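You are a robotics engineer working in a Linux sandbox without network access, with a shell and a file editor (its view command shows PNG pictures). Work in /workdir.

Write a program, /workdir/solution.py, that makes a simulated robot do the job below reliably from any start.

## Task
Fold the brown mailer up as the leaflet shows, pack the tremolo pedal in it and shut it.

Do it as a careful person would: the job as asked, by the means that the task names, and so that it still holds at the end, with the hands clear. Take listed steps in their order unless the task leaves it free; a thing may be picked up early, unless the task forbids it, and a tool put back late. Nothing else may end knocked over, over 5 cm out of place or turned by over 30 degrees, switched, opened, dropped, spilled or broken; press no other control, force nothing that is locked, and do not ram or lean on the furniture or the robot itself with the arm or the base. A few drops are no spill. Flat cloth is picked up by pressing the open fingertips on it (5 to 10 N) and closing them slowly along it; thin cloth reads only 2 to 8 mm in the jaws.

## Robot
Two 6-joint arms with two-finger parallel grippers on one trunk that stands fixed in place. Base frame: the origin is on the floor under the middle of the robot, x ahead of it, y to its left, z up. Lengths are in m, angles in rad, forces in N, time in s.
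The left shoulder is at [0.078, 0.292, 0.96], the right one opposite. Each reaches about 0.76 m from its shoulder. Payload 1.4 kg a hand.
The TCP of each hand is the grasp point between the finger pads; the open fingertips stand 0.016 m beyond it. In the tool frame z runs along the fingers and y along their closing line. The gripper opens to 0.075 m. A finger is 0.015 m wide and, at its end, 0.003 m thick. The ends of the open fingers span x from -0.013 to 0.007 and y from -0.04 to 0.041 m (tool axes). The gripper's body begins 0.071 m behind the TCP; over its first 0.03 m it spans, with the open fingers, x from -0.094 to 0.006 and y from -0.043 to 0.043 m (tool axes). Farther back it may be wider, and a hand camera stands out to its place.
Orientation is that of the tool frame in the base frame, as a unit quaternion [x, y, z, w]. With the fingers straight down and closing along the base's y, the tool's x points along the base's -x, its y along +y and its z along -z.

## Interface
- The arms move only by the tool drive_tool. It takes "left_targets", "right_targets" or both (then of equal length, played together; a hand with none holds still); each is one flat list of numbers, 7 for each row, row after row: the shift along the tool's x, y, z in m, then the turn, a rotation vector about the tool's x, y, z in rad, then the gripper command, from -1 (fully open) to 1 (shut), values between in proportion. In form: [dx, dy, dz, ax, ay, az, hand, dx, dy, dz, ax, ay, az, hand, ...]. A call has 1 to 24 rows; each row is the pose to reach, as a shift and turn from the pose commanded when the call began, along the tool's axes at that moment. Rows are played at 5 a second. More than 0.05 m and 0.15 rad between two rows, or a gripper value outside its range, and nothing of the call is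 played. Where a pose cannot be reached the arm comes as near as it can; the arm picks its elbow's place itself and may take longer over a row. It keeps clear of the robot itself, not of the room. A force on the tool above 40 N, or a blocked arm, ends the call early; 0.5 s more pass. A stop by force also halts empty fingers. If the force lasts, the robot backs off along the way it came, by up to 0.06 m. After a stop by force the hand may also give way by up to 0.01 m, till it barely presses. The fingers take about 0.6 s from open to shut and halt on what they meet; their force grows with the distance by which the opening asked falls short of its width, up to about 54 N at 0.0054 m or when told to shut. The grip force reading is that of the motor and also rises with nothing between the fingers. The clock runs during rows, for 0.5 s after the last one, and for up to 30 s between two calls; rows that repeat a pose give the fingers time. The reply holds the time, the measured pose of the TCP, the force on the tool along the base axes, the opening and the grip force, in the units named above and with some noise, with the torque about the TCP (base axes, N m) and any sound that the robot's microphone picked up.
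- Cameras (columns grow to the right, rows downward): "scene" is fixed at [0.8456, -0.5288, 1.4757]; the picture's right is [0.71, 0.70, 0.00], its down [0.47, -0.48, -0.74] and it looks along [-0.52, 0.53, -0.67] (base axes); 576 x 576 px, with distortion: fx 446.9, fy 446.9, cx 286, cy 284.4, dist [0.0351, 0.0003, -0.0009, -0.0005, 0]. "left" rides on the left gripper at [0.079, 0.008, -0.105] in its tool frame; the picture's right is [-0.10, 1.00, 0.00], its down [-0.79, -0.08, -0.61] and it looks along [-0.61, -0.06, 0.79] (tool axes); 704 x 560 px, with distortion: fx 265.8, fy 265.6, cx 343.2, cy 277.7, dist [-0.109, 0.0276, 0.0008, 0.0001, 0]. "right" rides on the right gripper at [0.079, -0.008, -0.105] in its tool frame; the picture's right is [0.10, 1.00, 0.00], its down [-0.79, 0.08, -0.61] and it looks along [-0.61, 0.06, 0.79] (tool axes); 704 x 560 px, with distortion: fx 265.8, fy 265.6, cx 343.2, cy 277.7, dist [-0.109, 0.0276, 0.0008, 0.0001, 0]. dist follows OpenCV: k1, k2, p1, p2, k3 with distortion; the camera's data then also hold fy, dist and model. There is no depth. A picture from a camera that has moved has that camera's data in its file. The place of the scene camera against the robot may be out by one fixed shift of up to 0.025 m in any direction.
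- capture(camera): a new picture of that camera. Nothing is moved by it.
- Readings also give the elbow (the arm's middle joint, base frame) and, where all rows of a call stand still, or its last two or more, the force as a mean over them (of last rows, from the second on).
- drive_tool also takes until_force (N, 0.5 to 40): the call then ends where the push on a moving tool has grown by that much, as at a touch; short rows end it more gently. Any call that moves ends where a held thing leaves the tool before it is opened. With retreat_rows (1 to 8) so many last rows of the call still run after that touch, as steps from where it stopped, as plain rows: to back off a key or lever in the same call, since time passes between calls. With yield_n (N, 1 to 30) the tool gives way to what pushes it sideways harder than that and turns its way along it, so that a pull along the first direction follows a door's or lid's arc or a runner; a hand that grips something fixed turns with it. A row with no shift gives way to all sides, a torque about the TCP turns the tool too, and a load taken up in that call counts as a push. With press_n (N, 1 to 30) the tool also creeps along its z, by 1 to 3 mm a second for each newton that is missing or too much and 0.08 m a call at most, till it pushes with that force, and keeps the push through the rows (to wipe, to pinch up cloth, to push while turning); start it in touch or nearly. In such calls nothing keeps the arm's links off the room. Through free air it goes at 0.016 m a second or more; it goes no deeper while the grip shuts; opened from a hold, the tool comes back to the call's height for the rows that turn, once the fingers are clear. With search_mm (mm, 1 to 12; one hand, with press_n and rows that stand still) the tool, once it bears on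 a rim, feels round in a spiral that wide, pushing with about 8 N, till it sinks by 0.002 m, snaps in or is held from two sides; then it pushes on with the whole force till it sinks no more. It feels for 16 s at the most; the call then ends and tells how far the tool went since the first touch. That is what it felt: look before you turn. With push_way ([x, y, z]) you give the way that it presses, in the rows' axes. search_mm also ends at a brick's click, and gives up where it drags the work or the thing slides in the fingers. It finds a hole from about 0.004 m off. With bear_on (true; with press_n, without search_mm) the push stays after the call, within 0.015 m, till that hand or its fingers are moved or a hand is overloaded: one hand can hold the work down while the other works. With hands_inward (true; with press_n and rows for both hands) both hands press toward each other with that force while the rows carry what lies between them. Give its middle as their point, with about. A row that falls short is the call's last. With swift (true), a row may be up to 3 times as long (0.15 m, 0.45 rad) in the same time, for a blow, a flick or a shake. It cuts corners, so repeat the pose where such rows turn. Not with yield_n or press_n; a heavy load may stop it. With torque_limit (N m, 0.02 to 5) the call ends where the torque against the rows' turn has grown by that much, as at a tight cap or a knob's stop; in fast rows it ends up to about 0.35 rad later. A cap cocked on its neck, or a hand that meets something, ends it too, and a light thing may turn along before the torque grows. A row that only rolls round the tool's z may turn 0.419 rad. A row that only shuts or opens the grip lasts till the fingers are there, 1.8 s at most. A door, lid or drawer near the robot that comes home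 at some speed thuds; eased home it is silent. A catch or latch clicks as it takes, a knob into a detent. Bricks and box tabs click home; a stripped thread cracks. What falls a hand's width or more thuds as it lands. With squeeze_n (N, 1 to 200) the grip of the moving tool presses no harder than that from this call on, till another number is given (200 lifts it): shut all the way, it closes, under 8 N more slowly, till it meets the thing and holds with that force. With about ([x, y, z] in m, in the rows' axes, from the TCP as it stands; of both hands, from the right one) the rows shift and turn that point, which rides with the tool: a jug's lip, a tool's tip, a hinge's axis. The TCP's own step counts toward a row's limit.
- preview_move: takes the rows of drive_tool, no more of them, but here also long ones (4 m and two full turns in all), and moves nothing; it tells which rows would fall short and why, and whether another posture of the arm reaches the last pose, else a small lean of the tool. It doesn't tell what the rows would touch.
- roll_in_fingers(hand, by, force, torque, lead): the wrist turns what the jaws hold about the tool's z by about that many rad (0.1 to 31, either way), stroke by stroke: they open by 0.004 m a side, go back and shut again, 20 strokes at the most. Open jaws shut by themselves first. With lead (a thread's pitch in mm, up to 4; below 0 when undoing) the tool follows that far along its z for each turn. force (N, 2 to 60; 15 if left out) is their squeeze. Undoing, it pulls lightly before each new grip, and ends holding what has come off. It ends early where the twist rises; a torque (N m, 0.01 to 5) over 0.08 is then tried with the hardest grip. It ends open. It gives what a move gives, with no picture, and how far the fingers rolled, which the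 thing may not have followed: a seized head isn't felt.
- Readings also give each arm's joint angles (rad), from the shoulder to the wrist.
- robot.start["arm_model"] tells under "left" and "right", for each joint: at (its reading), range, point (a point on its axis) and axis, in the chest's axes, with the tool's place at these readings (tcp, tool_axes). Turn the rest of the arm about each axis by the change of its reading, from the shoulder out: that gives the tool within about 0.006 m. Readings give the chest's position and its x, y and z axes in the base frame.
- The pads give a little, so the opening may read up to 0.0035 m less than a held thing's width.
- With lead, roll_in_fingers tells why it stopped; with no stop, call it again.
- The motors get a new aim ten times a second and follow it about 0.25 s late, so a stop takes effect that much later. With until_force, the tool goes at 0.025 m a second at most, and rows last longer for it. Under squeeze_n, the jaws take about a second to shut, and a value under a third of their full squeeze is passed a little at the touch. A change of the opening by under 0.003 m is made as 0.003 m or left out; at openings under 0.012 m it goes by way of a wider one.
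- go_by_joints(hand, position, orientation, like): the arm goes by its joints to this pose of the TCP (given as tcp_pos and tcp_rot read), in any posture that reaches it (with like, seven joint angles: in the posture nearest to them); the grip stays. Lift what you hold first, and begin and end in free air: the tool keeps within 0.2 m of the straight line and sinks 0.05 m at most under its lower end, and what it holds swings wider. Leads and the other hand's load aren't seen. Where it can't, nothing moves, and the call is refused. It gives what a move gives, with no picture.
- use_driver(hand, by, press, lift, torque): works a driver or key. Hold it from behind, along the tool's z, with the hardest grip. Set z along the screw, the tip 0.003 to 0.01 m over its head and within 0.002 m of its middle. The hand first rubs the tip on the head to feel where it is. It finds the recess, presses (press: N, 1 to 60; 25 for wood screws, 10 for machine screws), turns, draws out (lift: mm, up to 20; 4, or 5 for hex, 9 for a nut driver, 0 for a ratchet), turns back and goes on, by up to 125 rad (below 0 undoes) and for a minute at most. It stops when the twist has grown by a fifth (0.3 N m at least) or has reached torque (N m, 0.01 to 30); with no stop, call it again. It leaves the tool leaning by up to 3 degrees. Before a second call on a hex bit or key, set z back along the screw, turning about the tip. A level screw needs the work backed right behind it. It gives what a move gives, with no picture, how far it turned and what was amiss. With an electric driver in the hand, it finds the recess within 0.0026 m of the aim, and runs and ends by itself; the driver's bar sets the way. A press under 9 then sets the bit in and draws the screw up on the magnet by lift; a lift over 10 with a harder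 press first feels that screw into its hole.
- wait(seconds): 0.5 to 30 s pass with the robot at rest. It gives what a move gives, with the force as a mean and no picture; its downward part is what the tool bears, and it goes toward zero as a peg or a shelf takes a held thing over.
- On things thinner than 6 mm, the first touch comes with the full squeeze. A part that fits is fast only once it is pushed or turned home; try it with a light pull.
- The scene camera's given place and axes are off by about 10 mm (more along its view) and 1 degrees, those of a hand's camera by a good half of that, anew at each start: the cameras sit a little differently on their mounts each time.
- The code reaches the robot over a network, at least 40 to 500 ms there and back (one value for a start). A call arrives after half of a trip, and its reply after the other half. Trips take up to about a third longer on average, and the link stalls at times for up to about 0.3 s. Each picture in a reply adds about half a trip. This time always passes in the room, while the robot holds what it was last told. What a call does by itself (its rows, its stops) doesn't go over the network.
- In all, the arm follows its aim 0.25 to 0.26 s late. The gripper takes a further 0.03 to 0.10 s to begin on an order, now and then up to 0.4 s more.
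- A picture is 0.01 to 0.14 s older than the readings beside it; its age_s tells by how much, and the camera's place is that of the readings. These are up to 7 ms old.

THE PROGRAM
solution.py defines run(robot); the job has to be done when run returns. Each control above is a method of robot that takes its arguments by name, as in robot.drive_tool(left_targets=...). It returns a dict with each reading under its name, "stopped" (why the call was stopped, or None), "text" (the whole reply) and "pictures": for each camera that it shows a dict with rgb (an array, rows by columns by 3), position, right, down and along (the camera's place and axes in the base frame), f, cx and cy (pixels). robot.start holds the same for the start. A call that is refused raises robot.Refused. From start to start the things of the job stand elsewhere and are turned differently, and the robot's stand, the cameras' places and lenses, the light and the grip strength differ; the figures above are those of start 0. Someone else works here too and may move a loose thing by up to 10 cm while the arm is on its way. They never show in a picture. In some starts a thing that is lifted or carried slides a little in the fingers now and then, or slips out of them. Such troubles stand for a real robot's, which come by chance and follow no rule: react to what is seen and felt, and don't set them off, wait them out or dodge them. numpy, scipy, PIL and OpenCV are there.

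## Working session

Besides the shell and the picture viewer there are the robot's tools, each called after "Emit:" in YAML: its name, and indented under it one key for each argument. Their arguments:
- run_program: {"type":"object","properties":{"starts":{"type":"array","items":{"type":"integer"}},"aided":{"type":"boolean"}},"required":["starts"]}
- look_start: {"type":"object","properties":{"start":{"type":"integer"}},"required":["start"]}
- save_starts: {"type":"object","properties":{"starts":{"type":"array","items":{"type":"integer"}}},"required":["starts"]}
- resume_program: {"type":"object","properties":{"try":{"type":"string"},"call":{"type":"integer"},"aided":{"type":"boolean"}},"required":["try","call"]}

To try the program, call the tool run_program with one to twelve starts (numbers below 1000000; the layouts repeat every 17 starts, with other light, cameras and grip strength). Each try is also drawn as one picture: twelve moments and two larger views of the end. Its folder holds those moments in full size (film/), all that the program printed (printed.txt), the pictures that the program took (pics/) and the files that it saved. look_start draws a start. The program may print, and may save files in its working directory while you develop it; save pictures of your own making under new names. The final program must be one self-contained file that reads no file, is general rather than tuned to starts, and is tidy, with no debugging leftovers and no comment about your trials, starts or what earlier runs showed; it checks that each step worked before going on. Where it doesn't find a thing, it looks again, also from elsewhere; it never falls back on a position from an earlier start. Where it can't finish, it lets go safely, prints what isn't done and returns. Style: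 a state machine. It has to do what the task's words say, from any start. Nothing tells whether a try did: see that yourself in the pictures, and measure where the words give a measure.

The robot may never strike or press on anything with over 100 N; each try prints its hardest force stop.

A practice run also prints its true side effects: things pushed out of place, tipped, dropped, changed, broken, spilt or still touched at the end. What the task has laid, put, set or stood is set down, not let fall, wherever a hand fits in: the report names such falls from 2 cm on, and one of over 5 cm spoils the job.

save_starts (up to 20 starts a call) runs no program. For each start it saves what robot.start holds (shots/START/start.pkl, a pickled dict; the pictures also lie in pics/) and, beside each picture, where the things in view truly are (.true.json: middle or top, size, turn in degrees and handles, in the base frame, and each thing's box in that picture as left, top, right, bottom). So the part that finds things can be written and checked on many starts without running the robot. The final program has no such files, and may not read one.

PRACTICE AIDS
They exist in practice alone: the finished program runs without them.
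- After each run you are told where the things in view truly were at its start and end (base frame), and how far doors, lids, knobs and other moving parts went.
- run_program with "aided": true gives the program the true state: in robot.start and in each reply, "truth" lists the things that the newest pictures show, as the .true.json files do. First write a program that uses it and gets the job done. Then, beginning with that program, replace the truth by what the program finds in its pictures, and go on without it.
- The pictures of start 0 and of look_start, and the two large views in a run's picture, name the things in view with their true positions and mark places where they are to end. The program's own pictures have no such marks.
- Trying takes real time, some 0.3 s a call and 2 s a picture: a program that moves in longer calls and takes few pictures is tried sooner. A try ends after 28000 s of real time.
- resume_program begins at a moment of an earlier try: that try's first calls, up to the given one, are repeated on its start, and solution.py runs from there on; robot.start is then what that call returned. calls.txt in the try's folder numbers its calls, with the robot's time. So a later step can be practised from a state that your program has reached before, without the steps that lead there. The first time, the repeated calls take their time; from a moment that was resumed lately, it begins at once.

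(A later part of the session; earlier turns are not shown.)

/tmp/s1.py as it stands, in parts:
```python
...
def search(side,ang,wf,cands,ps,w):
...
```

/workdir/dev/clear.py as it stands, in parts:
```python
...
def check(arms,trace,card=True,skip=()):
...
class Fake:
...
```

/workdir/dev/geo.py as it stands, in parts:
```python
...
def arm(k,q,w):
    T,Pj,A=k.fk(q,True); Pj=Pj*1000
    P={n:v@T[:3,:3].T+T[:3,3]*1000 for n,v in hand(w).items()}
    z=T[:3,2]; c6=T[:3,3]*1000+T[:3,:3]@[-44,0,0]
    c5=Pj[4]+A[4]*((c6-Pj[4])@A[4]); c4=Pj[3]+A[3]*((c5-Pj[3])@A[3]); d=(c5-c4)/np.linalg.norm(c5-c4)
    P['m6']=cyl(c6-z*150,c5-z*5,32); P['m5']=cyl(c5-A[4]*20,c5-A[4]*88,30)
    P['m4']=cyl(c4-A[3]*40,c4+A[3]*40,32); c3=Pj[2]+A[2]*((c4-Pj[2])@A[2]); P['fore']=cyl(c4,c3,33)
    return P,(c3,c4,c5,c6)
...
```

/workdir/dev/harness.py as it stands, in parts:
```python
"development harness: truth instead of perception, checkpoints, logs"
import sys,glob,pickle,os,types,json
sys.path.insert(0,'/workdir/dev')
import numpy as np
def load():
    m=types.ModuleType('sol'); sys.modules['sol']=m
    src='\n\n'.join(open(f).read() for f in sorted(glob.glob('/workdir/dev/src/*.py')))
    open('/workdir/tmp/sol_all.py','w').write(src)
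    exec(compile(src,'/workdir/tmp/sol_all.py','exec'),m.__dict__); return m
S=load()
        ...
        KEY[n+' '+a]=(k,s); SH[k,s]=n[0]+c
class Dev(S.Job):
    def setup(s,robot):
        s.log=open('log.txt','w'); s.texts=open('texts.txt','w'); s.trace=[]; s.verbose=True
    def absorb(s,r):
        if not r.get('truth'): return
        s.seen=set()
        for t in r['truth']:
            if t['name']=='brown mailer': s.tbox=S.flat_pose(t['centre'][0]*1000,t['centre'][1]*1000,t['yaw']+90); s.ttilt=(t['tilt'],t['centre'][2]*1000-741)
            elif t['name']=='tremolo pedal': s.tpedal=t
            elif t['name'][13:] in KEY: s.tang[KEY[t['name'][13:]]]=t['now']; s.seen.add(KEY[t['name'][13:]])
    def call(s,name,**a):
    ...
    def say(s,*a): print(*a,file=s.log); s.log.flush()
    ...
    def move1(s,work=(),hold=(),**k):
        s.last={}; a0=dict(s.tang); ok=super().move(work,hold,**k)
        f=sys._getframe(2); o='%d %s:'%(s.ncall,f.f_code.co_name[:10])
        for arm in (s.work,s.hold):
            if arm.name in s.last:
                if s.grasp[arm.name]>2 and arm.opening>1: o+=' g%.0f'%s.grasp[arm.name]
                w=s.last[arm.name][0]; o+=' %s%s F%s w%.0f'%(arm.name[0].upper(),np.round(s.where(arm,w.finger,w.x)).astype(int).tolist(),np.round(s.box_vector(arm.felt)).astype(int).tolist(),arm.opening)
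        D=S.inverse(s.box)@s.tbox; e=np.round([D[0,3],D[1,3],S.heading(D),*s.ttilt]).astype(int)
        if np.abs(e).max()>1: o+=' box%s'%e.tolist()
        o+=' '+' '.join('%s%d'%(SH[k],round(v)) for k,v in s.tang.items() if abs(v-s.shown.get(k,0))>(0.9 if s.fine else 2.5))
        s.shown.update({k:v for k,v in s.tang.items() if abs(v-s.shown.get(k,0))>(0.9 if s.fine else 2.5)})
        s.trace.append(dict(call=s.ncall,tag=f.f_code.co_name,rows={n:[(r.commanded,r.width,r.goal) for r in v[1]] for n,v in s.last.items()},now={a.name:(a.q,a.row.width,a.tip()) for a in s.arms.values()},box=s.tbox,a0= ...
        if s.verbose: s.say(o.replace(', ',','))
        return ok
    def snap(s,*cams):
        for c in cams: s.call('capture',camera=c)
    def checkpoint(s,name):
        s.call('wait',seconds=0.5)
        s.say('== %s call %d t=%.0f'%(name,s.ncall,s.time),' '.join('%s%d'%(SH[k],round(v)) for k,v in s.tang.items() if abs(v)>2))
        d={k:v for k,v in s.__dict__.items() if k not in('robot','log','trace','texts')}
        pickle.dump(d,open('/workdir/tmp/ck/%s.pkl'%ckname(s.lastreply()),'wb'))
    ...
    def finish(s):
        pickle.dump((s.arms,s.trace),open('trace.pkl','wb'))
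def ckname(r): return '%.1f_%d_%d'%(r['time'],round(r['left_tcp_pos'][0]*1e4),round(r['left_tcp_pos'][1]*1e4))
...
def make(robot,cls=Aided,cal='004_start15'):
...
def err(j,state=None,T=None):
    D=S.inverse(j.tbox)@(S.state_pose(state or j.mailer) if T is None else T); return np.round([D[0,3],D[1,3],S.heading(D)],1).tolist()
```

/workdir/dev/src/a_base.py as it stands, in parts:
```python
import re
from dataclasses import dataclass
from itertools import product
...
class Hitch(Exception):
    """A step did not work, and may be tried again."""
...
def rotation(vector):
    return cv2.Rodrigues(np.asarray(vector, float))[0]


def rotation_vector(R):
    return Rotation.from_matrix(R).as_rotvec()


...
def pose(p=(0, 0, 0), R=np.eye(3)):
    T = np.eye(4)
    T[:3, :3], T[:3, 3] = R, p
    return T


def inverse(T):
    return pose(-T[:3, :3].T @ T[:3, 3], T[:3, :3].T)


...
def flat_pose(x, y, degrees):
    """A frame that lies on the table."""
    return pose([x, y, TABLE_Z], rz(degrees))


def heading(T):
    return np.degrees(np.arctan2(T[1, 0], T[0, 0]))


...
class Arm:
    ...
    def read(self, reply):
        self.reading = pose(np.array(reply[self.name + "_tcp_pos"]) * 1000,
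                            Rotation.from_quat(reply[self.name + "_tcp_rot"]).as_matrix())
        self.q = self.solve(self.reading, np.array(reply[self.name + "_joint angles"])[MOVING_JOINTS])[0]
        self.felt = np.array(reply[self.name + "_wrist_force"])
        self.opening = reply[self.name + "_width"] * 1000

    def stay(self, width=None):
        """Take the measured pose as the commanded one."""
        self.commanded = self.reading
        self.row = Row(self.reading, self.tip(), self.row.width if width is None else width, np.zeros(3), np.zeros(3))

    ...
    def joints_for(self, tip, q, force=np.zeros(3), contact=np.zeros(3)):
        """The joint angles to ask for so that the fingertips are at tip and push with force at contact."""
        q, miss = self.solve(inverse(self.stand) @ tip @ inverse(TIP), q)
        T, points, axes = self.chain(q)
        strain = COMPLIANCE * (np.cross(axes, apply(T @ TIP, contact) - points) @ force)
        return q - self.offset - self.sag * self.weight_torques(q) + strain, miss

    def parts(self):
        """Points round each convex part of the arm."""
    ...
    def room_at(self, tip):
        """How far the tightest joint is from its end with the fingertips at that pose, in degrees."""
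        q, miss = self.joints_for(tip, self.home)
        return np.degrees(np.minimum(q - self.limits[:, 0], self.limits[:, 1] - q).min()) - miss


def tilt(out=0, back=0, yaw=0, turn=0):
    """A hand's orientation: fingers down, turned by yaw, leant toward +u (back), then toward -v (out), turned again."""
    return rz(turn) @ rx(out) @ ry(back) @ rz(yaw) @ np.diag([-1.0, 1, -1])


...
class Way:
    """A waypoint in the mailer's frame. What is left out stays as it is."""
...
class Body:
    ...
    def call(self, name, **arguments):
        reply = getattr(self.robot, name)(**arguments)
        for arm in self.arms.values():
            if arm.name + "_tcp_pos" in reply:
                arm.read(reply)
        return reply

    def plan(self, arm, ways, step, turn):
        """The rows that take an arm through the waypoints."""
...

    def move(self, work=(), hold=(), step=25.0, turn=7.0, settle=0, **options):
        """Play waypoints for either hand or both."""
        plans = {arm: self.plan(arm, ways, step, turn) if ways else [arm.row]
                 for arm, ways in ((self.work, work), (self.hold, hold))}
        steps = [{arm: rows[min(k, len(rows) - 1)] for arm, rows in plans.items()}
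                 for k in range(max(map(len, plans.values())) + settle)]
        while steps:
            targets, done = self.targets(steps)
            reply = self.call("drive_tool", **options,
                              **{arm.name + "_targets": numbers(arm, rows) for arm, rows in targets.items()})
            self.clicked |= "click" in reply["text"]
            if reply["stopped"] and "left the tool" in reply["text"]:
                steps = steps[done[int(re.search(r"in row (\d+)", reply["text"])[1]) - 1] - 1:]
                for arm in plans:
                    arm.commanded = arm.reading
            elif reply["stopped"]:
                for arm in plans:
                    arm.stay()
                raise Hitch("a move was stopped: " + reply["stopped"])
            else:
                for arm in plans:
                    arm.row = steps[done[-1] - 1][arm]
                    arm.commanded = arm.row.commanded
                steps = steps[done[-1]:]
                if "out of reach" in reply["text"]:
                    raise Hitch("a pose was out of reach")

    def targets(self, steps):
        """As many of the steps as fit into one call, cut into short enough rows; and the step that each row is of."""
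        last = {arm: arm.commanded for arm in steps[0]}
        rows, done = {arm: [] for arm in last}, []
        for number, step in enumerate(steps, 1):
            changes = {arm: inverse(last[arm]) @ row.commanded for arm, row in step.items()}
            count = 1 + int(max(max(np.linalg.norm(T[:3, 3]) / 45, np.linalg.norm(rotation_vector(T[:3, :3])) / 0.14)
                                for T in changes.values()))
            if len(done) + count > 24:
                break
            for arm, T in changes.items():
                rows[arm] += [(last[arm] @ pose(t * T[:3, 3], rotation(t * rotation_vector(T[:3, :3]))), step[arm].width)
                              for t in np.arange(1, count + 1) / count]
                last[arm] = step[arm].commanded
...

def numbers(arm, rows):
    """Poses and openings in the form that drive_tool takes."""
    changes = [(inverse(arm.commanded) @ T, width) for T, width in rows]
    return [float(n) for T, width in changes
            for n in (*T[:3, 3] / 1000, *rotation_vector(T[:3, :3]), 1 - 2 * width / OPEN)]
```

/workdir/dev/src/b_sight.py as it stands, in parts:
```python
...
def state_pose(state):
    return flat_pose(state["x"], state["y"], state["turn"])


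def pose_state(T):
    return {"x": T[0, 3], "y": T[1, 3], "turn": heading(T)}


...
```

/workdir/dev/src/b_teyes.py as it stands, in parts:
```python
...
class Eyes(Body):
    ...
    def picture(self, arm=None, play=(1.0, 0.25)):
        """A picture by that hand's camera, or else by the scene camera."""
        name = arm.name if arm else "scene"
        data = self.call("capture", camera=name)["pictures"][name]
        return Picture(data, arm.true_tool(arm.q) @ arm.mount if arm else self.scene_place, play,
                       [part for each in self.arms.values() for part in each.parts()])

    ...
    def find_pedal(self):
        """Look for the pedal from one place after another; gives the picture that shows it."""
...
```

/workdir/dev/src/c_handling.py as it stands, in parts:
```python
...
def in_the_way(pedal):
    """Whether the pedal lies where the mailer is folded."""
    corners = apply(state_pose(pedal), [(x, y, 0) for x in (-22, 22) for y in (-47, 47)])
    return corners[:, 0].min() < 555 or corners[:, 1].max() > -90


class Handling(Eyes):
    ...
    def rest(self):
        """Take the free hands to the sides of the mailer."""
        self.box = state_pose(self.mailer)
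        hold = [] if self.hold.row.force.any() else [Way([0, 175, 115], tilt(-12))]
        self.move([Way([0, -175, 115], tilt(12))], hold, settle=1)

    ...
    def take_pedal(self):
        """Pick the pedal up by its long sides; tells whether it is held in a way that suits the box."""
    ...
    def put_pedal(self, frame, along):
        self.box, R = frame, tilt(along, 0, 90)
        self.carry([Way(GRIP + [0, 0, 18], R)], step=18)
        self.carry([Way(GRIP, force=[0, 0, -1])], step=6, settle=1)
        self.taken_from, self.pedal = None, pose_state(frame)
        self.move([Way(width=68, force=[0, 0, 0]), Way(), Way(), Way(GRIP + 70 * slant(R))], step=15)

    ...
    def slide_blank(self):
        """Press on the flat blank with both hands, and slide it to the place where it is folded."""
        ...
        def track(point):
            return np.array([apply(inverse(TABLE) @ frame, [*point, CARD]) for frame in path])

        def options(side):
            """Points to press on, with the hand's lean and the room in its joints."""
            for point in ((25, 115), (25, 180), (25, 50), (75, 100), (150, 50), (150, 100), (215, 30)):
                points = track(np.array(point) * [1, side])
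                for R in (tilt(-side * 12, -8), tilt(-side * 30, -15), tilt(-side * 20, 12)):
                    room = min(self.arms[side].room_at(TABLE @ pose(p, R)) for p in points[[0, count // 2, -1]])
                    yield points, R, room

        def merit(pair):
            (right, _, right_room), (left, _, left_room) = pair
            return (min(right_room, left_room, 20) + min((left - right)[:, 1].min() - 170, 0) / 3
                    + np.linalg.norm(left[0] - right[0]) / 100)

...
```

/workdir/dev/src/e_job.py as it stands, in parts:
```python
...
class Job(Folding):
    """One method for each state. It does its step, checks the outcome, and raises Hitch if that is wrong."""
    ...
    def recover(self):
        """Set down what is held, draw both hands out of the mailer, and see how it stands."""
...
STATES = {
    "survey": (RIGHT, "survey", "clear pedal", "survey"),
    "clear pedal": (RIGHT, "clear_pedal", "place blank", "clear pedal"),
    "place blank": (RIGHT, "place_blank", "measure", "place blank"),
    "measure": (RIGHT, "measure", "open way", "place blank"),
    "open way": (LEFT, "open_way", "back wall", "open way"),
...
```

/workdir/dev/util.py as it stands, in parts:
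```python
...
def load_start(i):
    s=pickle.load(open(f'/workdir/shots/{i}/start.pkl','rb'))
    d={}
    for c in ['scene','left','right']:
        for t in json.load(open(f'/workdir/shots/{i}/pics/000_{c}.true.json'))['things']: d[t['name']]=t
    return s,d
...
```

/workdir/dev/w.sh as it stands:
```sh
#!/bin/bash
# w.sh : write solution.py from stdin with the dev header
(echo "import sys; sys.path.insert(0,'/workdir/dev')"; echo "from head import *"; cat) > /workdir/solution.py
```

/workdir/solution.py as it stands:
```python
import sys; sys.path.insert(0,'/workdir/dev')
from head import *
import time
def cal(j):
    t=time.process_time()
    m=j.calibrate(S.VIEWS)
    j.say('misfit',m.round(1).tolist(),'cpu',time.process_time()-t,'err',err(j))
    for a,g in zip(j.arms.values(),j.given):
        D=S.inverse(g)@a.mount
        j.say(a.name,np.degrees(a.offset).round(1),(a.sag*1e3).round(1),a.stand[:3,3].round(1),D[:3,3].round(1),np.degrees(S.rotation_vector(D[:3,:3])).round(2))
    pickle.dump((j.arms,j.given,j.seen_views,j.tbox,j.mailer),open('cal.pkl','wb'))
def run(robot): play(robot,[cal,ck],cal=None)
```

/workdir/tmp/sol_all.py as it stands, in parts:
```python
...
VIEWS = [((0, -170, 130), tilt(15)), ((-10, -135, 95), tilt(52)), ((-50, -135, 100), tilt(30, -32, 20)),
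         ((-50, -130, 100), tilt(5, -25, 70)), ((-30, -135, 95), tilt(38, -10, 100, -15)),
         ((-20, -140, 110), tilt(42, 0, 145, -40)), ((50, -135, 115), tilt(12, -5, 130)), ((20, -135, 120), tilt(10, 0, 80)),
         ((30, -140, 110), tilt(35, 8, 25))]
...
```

```bash
cd /workdir/dev; cat >> src/e_job.py <<'E'
TRIES = 4


def run(robot):
    job, state, hitches = Job(robot), "survey", Counter()
    while state:
        job.side, method, following, again = STATES[state]
        try:
            getattr(job, method)()
            state = following
        except (Hitch, robot.Refused) as hitch:
            print(f"{state}: {hitch}")
            hitches[state] += 1
            with suppress(Hitch, robot.Refused):
                job.recover()
            if hitches[state] == TRIES:
                print("Not done:", ", ".join(list(STATES)[list(STATES).index(state):]))
                return
            state = again
    print("The mailer is folded, packed and shut.")
E
sed -i 's/^from dataclasses import dataclass/from collections import Counter\nfrom contextlib import suppress\nfrom dataclasses import dataclass/' src/a_base.py
python3 - <<'E'
s=open('/workdir/dev/harness.py').read()
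s=s.replace("s.tbox=S.flat_pose(t['centre'][0]*1000,t['centre'][1]*1000,t['yaw']+90);","s.rawbox=S.flat_pose(t['centre'][0]*1000,t['centre'][1]*1000,t['yaw']+90); s.tbox=s.gauge@s.rawbox;")
s=s.replace("class Dev(S.Job):\n","class Dev(S.Job):\n    gauge=np.eye(4); npic=0\n")
s=s.replace("s.trace=[]; s.verbose=True","s.trace=[]; s.verbose=True; s.looks=[]; s.shots=[]; s.npic=0")
s=s.replace("if k not in('robot','log','trace','texts')}","if k not in('robot','log','trace','texts','looks','shots')}")
s=s.replace("        pickle.dump((s.arms,s.trace),open('trace.pkl','wb'))","        pickle.dump((s.arms,s.trace),open('trace.pkl','wb')); pickle.dump(s.looks,open('looks.pkl','wb'))")
s=s.replace("D=S.inverse(s.box)@s.tbox;","D=S.inverse(S.state_pose(s.mailer) if hasattr(s,'mailer') else s.box)@s.tbox;")
s=s.replace("    def snap(s,*cams):","""    def picture(s,arm=None,play=(1.0,0.25)):
        p=super().picture(arm,play); s.npic+=1
        s.shots.append((s.npic,arm.name if arm else 'scene',p.place,play,[part for e in s.arms.values() for part in e.parts()])); return p
    def look(s,expected=None,*a,**k):
        s.shots=[]; before={**s.mailer,**S.pose_state(s.box)}; t=time.process_time(); ok=False
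        try: super().look(expected,*a,**k); ok=True
        finally:
            s.looks.append(dict(tag=sys._getframe(1).f_code.co_name,shots=s.shots,before=before,expected=expected,locked=set(s.locked),truth={**S.pose_state(s.tbox),**s.tang},found=dict(s.mailer),ok=ok)); s.shots=[]
            if ok: s.say('   look#%d'%(len(s.looks)-1),'%d %.2f'%(s.sighting.hits,s.sighting.share),'err',err(s),' '.join('%s%d/%d'%(SH[k],round(s.mailer[k]),round(v)) for k,v in s.tang.items() if abs(v-s.mailer[k])>3 or k in (expected or {})),'%.1fs'%(time.process_time()-t))
    def adjust(s,seen):
        t=time.process_time()
        try: super().adjust(seen)
        finally:
            s.gauge=S.state_pose(s.mailer)@S.inverse(s.rawbox); s.tbox=s.gauge@s.rawbox
            s.say('   calib n%d misfit %.1f max %.1f gauge'%(len(seen),s.misfit.mean(),s.misfit.max()),np.round([*(s.tbox-s.rawbox)[:2,3],S.heading(s.gauge)],1).tolist(),'at',np.round([s.mailer[k] for k in('x','y','turn')]).tolist(),'%.0fs'%(time.process_time()-t))
    def spot_pedal(s,pictures):
        ok=super().spot_pedal(pictures); t=getattr(s,'tpedal',None)
        if t:
            D=S.inverse(s.gauge@S.flat_pose(t['centre'][0]*1000,t['centre'][1]*1000,t['yaw']-90))@S.state_pose(s.pedal)
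            s.say('   pedal',ok,'%d %.2f'%(s.pedal_sighting.hits,s.pedal_sighting.share),'true',t['centre'],t['yaw'],'tilt',t.get('tilt'),'err',np.round([D[0,3],D[1,3],(S.heading(D)+90)%180-90],1).tolist())
        return ok
    def choose_grasp(s):
        g=super().choose_grasp(); s.say('   grasp',round(S.heading(g[0])),g[1:]); return g
    def snap(s,*cams):""")
s=s.replace("import sys,glob,pickle,os,types,json","import sys,glob,pickle,os,types,json,time,traceback")
s+='''
def go(robot,state=None,until=None,tries=2,before=None,fine=()):
    j=make(robot,cls=Dev,cal=None); state=state or getattr(j,'next','survey'); hitches=S.Counter()
    try:
        if before: before(j)
        while state and state!=until:
            j.side,method,following,again=S.STATES[state]; j.fine=2 if state in fine or fine=='all' else 0
            try:
                getattr(j,method)(); j.next=following; j.checkpoint(state); state=following
            except (S.Hitch,robot.Refused) as h:
                j.say('!!!! HITCH',state,str(h)[:200]); hitches[state]+=1
                try: j.recover()
                except (S.Hitch,robot.Refused) as h: j.say('!!!! in recover',str(h)[:200])
                j.next=again; j.checkpoint('recovered')
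                if hitches[state]>=tries: j.say('GAVE UP'); break
                state=again
        if not state: j.say('DONE')
    except Exception: j.say(traceback.format_exc()); raise
    finally: j.finish()
    return j
'''
open('/workdir/dev/harness.py','w').write(s)
E
cat > sum.sh <<'E'
#!/bin/bash
# sum.sh RUN [pattern]: summary lines of all starts of a run
for d in /workdir/runs/$1_start*; do echo "#### $(basename $d)"; grep -E "${2:-HITCH|recover|GAVE|DONE|Error|!!}" $d/log.txt | cut -c1-${W:-200}; done
E
chmod +x sum.sh
./w.sh <<'E'
def run(robot): go(robot,until='open way')
E
cat > /tmp/f1.py <<'E'
import sys; sys.path.insert(0,'/workdir/dev')
from clear import *
from util import load_start
os.chdir('/workdir/tmp')
for i in range(17):
    s,d=load_start(i); j=make(Fake(i),cls=Dev,cal=None); j.verbose=False; j.side=-1
    m=d['brown mailer']; p=d['tremolo pedal']; j.rawbox=j.tbox=S.flat_pose(m['centre'][0]*1000,m['centre'][1]*1000,m['yaw']+90); j.ttilt=(0,0)
    j.mailer.update(S.pose_state(j.tbox)); j.pedal=dict(x=p['centre'][0]*1000,y=p['centre'][1]*1000,turn=p['yaw']-90)
    j.box=S.FLAT_PLACE; flip=np.diag([1,-1,1]); pp,R=S.VIEWS[8]; j.move([S.Way(pp,R,0)],[S.Way(flip@pp,flip@R@flip,0)],step=35,turn=7.5,settle=2)
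    j.picture=lambda *a:None; j.spot_pedal=lambda p:True; j.carry=lambda w,**k:j.move(w,**k)
    j.find_pedal(); t=time.time(); g=j.choose_grasp(); print('--',i,S.in_the_way(j.pedal),round(S.heading(g[0])),g[1:],'%.1fs'%(time.time()-t))
    if S.in_the_way(j.pedal):
        j.take_pedal(); j.put_pedal(S.flat_pose(630,-135 if i in(5,6) else -175,-78),max(j.taken_from[1],32)); j.find_pedal()
    j.box=j.tbox; t=time.time(); j.slide_blank(); j.rest()
    check(j.arms,j.trace,card=False)
E
python3 /tmp/f1.py 2>&1 | cut -c1-200
```

```text
-- 0 True -55 (40, 0) 4.2s
1 <module> r j4 7
-- 1 True -149 (32, 18) 3.9s
-- 2 True -9 (32, 0) 1.6s
13 slide_blan l.plate leaflet -22; l.f11 leaflet -8; r.cam body 9; cmd r.cam body 6
14 slide_blan l.f11 leaflet -8; l.plate leaflet -22; r.cam body 9; cmd r.cam body 6
-- 3 True -113 (32, 0) 2.7s
Traceback (most recent call last):
  File "/tmp/f1.py", line 14, in <module>
    j.box=j.tbox; t=time.time(); j.slide_blank(); j.rest()
                                 ~~~~~~~~~~~~~^^
  File "/workdir/tmp/sol_all.py", line 880, in slide_blank
    self.move(*[[Way(p) for p in points] for points, _ in pair], settle=2)
    ~~~~~~~~~^^^^^^^^^^^^^^^^^^^^^^^^^^^^^^^^^^^^^^^^^^^^^^^^^^^^^^^^^^^^^
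  File "/workdir/dev/harness.py", line 40, in move
    return s.move1(work,hold,**k)
           ~~~~~~~^^^^^^^^^^^^^^^
  File "/workdir/dev/harness.py", line 42, in move1
    s.last={}; a0=dict(s.tang); ok=super().move(work,hold,**k)
                                   ~~~~~~~~~~~~^^^^^^^^^^^^^^^
  File "/workdir/tmp/sol_all.py", line 349, in move
    reply = self.call("drive_tool", **options,
  File "/workdir/dev/harness.py", line 27, in call
    r=super().call(name,**a); s.ncall+=1; s.absorb(r); s.grasp={n:r.get(n+'_grasp_force',0) for n in ('left','right')}; s.time=r.get('time',s.time)
  File "/workdir/tmp/sol_all.py", line 307, in call
    reply = getattr(self.robot, name)(**arguments)
  File "/workdir/dev/clear.py", line 83, in drive_tool
    s.r['time']+=len(R)*.2+.8; return dict(s.r)
                     ^
UnboundLocalError: cannot access local variable 'R' where it is not associated with a value
```

```bash
cd /workdir/dev; cat > /tmp/f2.py <<'E'
import sys; sys.path.insert(0,'/workdir/dev')
from clear import *
os.chdir('/workdir/tmp')
j=make(Fake(3),cls=Dev,cal=None)
for side in (-1,1):
  a=j.arms[side]; print(np.degrees(a.home).round(),np.degrees(a.q).round(), a.tip()[:3,3].round())
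  for p in ((300,100),(350,50),(400,-50),(300,250),(450,200)):
    o=[]
    for R in (tilt(-side * 12, -8), tilt(-side * 30, -15), tilt(-side * 20, 12)):
        T=S.TABLE@S.pose([*p,3],R); q,m=a.joints_for(T,a.home); o.append('%s %.0f'%(np.degrees(q).round().astype(int).tolist(),m))
    print(side,p,o)
E
python3 /tmp/f2.py
```

```text
[-18.   6. 104.  69.  90. -18.] [-18.   6. 104.  69.  90. -18.] [ 298. -396.  936.]Traceback (most recent call last):
  File "/tmp/f2.py", line 9, in <module>
    for R in (tilt(-side * 12, -8), tilt(-side * 30, -15), tilt(-side * 20, 12)):
              ^^^^
NameError: name 'tilt' is not defined
```

```bash
cd /workdir/dev; sed -i 's/^os.chdir/tilt=S.tilt; os.chdir/' /tmp/f2.py; python3 /tmp/f2.py
```

```text
[-18.   6. 104.  69.  90. -18.] [-18.   6. 104.  69.  90. -18.] [ 298. -396.  936.]
-1 (300, 100) ['[54, 48, 89, 28, 90, 55] 0', '[52, 39, 115, -8, 85, 58] 0', '[47, 58, 76, 40, 68, 46] 0']
-1 (350, 50) ['[45, 47, 91, 28, 87, 46] 0', '[42, 39, 116, -6, 79, 49] 0', '[38, 59, 73, 45, 67, 37] 0']
-1 (400, -50) ['[30, 43, 98, 25, 84, 32] 0', '[25, 37, 118, -3, 71, 34] 0', '[24, 59, 73, 51, 67, 22] 0']
-1 (300, 250) ['[63, 90, 7, 70, 92, 64] 24', '[63, 61, 71, 15, 90, 67] 0', '[57, 99, -7, 77, 69, 57] 36']
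-1 (450, 200) ['[48, 80, 26, 59, 88, 50] 63', '[46, 75, 42, 31, 82, 53] 0', '[43, 89, 12, 71, 67, 43] 100']
[  9.   4. 107.  69.  90.   9.] [  9.   4. 106.  69.  90.   9.] [301. 255. 937.]
1 (300, 100) ['[32, 26, 130, 11, 84, 33] 0', '[24, 23, 147, -18, 70, 33] 0', '[24, 40, 112, 32, 67, 21] 0']
1 (350, 50) ['[34, 36, 112, 19, 85, 36] 0', '[29, 31, 131, -11, 73, 37] 0', '[27, 50, 92, 40, 67, 25] 0']
1 (400, -50) ['[41, 54, 77, 35, 86, 42] 0', '[37, 45, 104, 1, 77, 45] 0', '[35, 71, 49, 59, 67, 33] 0']
1 (300, 250) ['[2, 20, 141, 11, 78, 4] 0', '[-11, 21, 147, 1, 59, -3] 0', '[-1, 37, 117, 39, 71, -6] 0']
1 (450, 200) ['[8, 43, 98, 29, 79, 10] 0', '[1, 41, 110, 12, 61, 9] 0', '[5, 64, 64, 63, 69, 1] 0']
```

```bash
cd /workdir/dev; python3 - <<'E'
s=open('/workdir/dev/src/a_base.py').read()
old=s[s.index("    def move(self, work=()"):s.index("def numbers(")]
new='''    def move(self, work=(), hold=(), step=25.0, turn=7.0, settle=0, **options):
        """Play waypoints for either hand or both."""
        plans = {arm: self.plan(arm, ways, step, turn) for arm, ways in ((self.work, work), (self.hold, hold)) if ways}
        steps = [{arm: rows[min(k, len(rows) - 1)] for arm, rows in plans.items()}
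                 for k in range(max(map(len, plans.values())) + settle)]
        while steps:
            targets, done = first_call(steps)
            reply = self.call("drive_tool", **options,
                              **{arm.name + "_targets": numbers(arm, rows) for arm, rows in targets.items()})
            self.clicked |= "click" in reply["text"]
            if reply["stopped"] and "left the tool" in reply["text"]:
                steps = steps[done[int(re.search(r"in row (\\d+)", reply["text"])[1]) - 1] - 1:]
                for arm in self.arms.values():
                    arm.commanded = arm.reading
                steps = [{**{arm: arm.row for arm in self.arms.values()}, **step} for step in steps]
            elif reply["stopped"]:
                for arm in self.arms.values():
                    arm.stay()
                raise Hitch("a move was stopped: " + reply["stopped"])
            else:
                for arm, row in steps[done[-1] - 1].items():
                    arm.row, arm.commanded = row, row.commanded
                steps = steps[done[-1]:]
                if "out of reach" in reply["text"]:
                    raise Hitch("a pose was out of reach")


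def first_call(steps):
    """As many of the steps as fit into one call, cut into short enough rows; and the step that each row is of."""
    last = {arm: arm.commanded for arm in steps[0]}
    rows, done = {arm: [] for arm in last}, []
    for number, step in enumerate(steps, 1):
        changes = {arm: inverse(last[arm]) @ row.commanded for arm, row in step.items()}
        count = 1 + int(max(max(np.linalg.norm(T[:3, 3]) / 45, np.linalg.norm(rotation_vector(T[:3, :3])) / 0.14)
                            for T in changes.values()))
        if len(done) + count > 24:
            break
        for arm, T in changes.items():
            rows[arm] += [(last[arm] @ pose(t * T[:3, 3], rotation(t * rotation_vector(T[:3, :3]))), step[arm].width)
                          for t in np.arange(1, count + 1) / count]
            last[arm] = step[arm].commanded
        done += [number] * count
    if not done:
        raise Hitch("a pose lies too far from the one before it")
    return rows, done


'''
s=s.replace(old,new)
open('/workdir/dev/src/a_base.py','w').write(s)
E
sed -i 's/^for i in range(17)/for i in range(3,17)/' /tmp/f1.py; python3 /tmp/f1.py 2>&1 | cut -c1-200
```

```text
-- 3 True -113 (32, 0) 1.8s
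13 slide_blan l.cam body -17; l.stalk body -0; cmd l.stalk body -1; cmd l.cam body -18
15 slide_blan l.stalk body -0; l.cam body -17; cmd l.stalk body -1; cmd l.cam body -18
-- 4 False -65 (32, 0) 2.0s
4 slide_blan l.cam body -20; l.stalk body -2; cmd l.stalk body -4; cmd l.cam body -22
5 slide_blan l.stalk body -2; l.cam body -20; cmd l.stalk body -4; cmd l.cam body -22
-- 5 True -66 (32, 0) 1.2s
12 slide_blan l.f11 leaflet -41; l.f-11 leaflet -27; l.plate leaflet -55; l.m5 leaflet -29; l.f10 leaflet -17; l.f-10 leaflet -10; l.cyl leaflet -10
13 slide_blan l.f10 leaflet -52; l.f11 leaflet -75; l.f-10 leaflet -44; l.f-11 leaflet -61; l.plate leaflet -90; l.cyl leaflet -44; l.m5 leaflet -64; l.m6 leaflet -18
14 slide_blan l.f10 leaflet -52; l.f11 leaflet -75; l.f-10 leaflet -44; l.f-11 leaflet -61; l.plate leaflet -90; l.cyl leaflet -44; l.m6 leaflet -18; l.m5 leaflet -64
-- 6 True -21 (32, 0) 1.0s
13 slide_blan l.plate leaflet -13
14 slide_blan l.plate leaflet -13
-- 7 True -96 (32, 0) 2.3s
13 slide_blan l.cam body -20; l.stalk body -2; cmd l.stalk body -3; cmd l.cam body -21
14 slide_blan l.stalk body -2; l.cam body -20; cmd l.stalk body -3; cmd l.cam body -21
-- 8 True -120 (32, 0) 2.4s
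1 <module> r j4 7
13 slide_blan l.cam body -6; cmd l.cam body -7
14 slide_blan l.cam body -6; cmd l.cam body -7
-- 9 True -28 (32, 0) 3.4s
13 slide_blan l.cam body 1; cmd l.cam body -4
14 slide_blan l.cam body 1; cmd l.cam body -4
-- 10 True -97 (32, 0) 2.9s
13 slide_blan l.cam body -15; cmd l.cam body -16; l.stalk body 3; cmd l.stalk body 2
14 slide_blan l.stalk body 3; l.cam body -15; cmd l.stalk body 2; cmd l.cam body -16
-- 11 True -138 (32, 10) 2.6s
13 slide_blan l.cam body -12; l.stalk body 9; cmd l.cam body -13; cmd l.stalk body 8
14 slide_blan l.stalk body 9; l.cam body -12; cmd l.stalk body 8; cmd l.cam body -13
-- 12 True -108 (32, 0) 2.4s
13 slide_blan l.cam body 11
15 slide_blan l.cam body 11; l.plate leaflet -29; l.f11 leaflet -11; l.m5 leaflet -1
16 slide_blan l.f11 leaflet -4; l.plate leaflet -22
-- 13 True -33 (32, 0) 3.3s
13 slide_blan l.cam body -3; cmd l.cam body -4
14 slide_blan l.cam body -3; cmd l.cam body -4
-- 14 False -33 (32, 0) 3.1s
4 slide_blan l.cam body -20; l.stalk body -2; cmd l.stalk body -3; cmd l.cam body -22
5 slide_blan l.stalk body -2; l.cam body -20; cmd l.stalk body -3; cmd l.cam body -22
-- 15 False -17 (32, 0) 3.1s
-- 16 True -62 (32, 0) 3.0s
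13 slide_blan l.cam body -12; l.stalk body 9; cmd l.cam body -13; cmd l.stalk body 8
14 slide_blan l.stalk body 9; l.cam body -12; cmd l.stalk body 8; cmd l.cam body -13
```

```bash
cd /workdir/dev; python3 - <<'E'
s=open('/workdir/dev/src/c_handling.py').read()
s=s.replace('''            for point in ((25, 115), (25, 180), (25, 50), (75, 100), (150, 50), (150, 100), (215, 30)):
                points = track(np.array(point) * [1, side])
                for R in (tilt(-side * 12, -8), tilt(-side * 30, -15), tilt(-side * 20, 12)):
                    room = min(self.arms[side].room_at(TABLE @ pose(p, R)) for p in points[[0, count // 2, -1]])
                    yield points, R, room
''','''            for point in ((25, 115), (25, 180), (25, 50), (75, 100), (150, 50)):
                points = track(np.array(point) * [1, side])
                for R in (tilt(-side * 8, 0, -side * 70), tilt(-side * 22, -12, -side * 90)):
                    room = min(self.arms[side].room_at(TABLE @ pose(p, R)) for p in points[[0, count // 2, -1]])
                    yield points, R, min(room, (points[:, 0].min() - 220) / 3)
''')
s=s.replace("min((left - right)[:, 1].min() - 170, 0) / 3","min((left - right)[:, 1].min() - 180, 0) / 3")
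open('/workdir/dev/src/c_handling.py','w').write(s)
E
sed -i 's/^for i in range(3,17)/for i in range(17)/; s/^    j.find_pedal(); t=.*/    j.find_pedal()/; s/^    if S.in_the_way(j.pedal):/    if 0:/; s/^    check(/    print("--",i,[(S.apply(S.inverse(j.tbox),t[0][2][:3,3]).round().tolist()) for t in j.trace[-3]["rows"].values()]); check(/' /tmp/f1.py; python3 /tmp/f1.py 2>&1 | cut -c1-200
```

```text
-- 0 [[25.0, -180.0, 3.0], [25.0, 180.0, 3.0]]
1 <module> r j4 7
-- 1 [[25.0, -180.0, 3.0], [25.0, 180.0, 3.0]]
-- 2 [[25.0, -180.0, 3.0], [25.0, 180.0, 3.0]]
-- 3 [[25.0, -180.0, 3.0], [150.0, 50.0, 3.0]]
3 slide_blan r j4 6; r miss -3
4 slide_blan r j4 8
-- 4 [[25.0, -180.0, 3.0], [25.0, 115.0, 3.0]]
-- 5 [[25.0, -180.0, 3.0], [25.0, 180.0, 3.0]]
3 slide_blan l.f10 leaflet -7; l.f11 leaflet -0; l.f-10 leaflet -5; l.plate leaflet -11; l.cam leaflet -7
4 slide_blan l.f10 leaflet -42; l.f11 leaflet -35; l.f-10 leaflet -39; l.plate leaflet -46; l.cam leaflet -42; l.f-11 leaflet -26; l.stalk leaflet -24; l.m5 leaflet -25; l.cyl leaflet -4
5 slide_blan l.f10 leaflet -42; l.f11 leaflet -35; l.f-10 leaflet -39; l.f-11 leaflet -26; l.plate leaflet -46; l.cyl leaflet -4; l.stalk leaflet -24; l.cam leaflet -42; l.m5 leaflet -25
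-- 6 [[25.0, -180.0, 3.0], [25.0, 180.0, 3.0]]
-- 7 [[25.0, -180.0, 3.0], [75.0, 100.0, 3.0]]
-- 8 [[25.0, -180.0, 3.0], [25.0, 115.0, 3.0]]
1 <module> r j4 7
-- 9 [[25.0, -180.0, 3.0], [75.0, 100.0, 3.0]]
-- 10 [[25.0, -180.0, 3.0], [150.0, 50.0, 3.0]]
-- 11 [[25.0, -180.0, 3.0], [25.0, 115.0, 3.0]]
-- 12 [[25.0, -180.0, 3.0], [150.0, 50.0, 3.0]]
-- 13 [[25.0, -180.0, 3.0], [25.0, 115.0, 3.0]]
-- 14 [[25.0, -180.0, 3.0], [75.0, 100.0, 3.0]]
-- 15 [[25.0, -180.0, 3.0], [25.0, 180.0, 3.0]]
-- 16 [[25.0, -180.0, 3.0], [150.0, 50.0, 3.0]]
```

```bash
cd /workdir/dev; sed -i 's/for point in ((25, 115), (25, 180), (25, 50), (75, 100), (150, 50)):/for point in ((25, 115), (30, 162), (25, 50), (75, 100), (150, 50)):/' src/c_handling.py
./w.sh <<'E'
def run(robot): go(robot)
E
```

```text
(no output)
```

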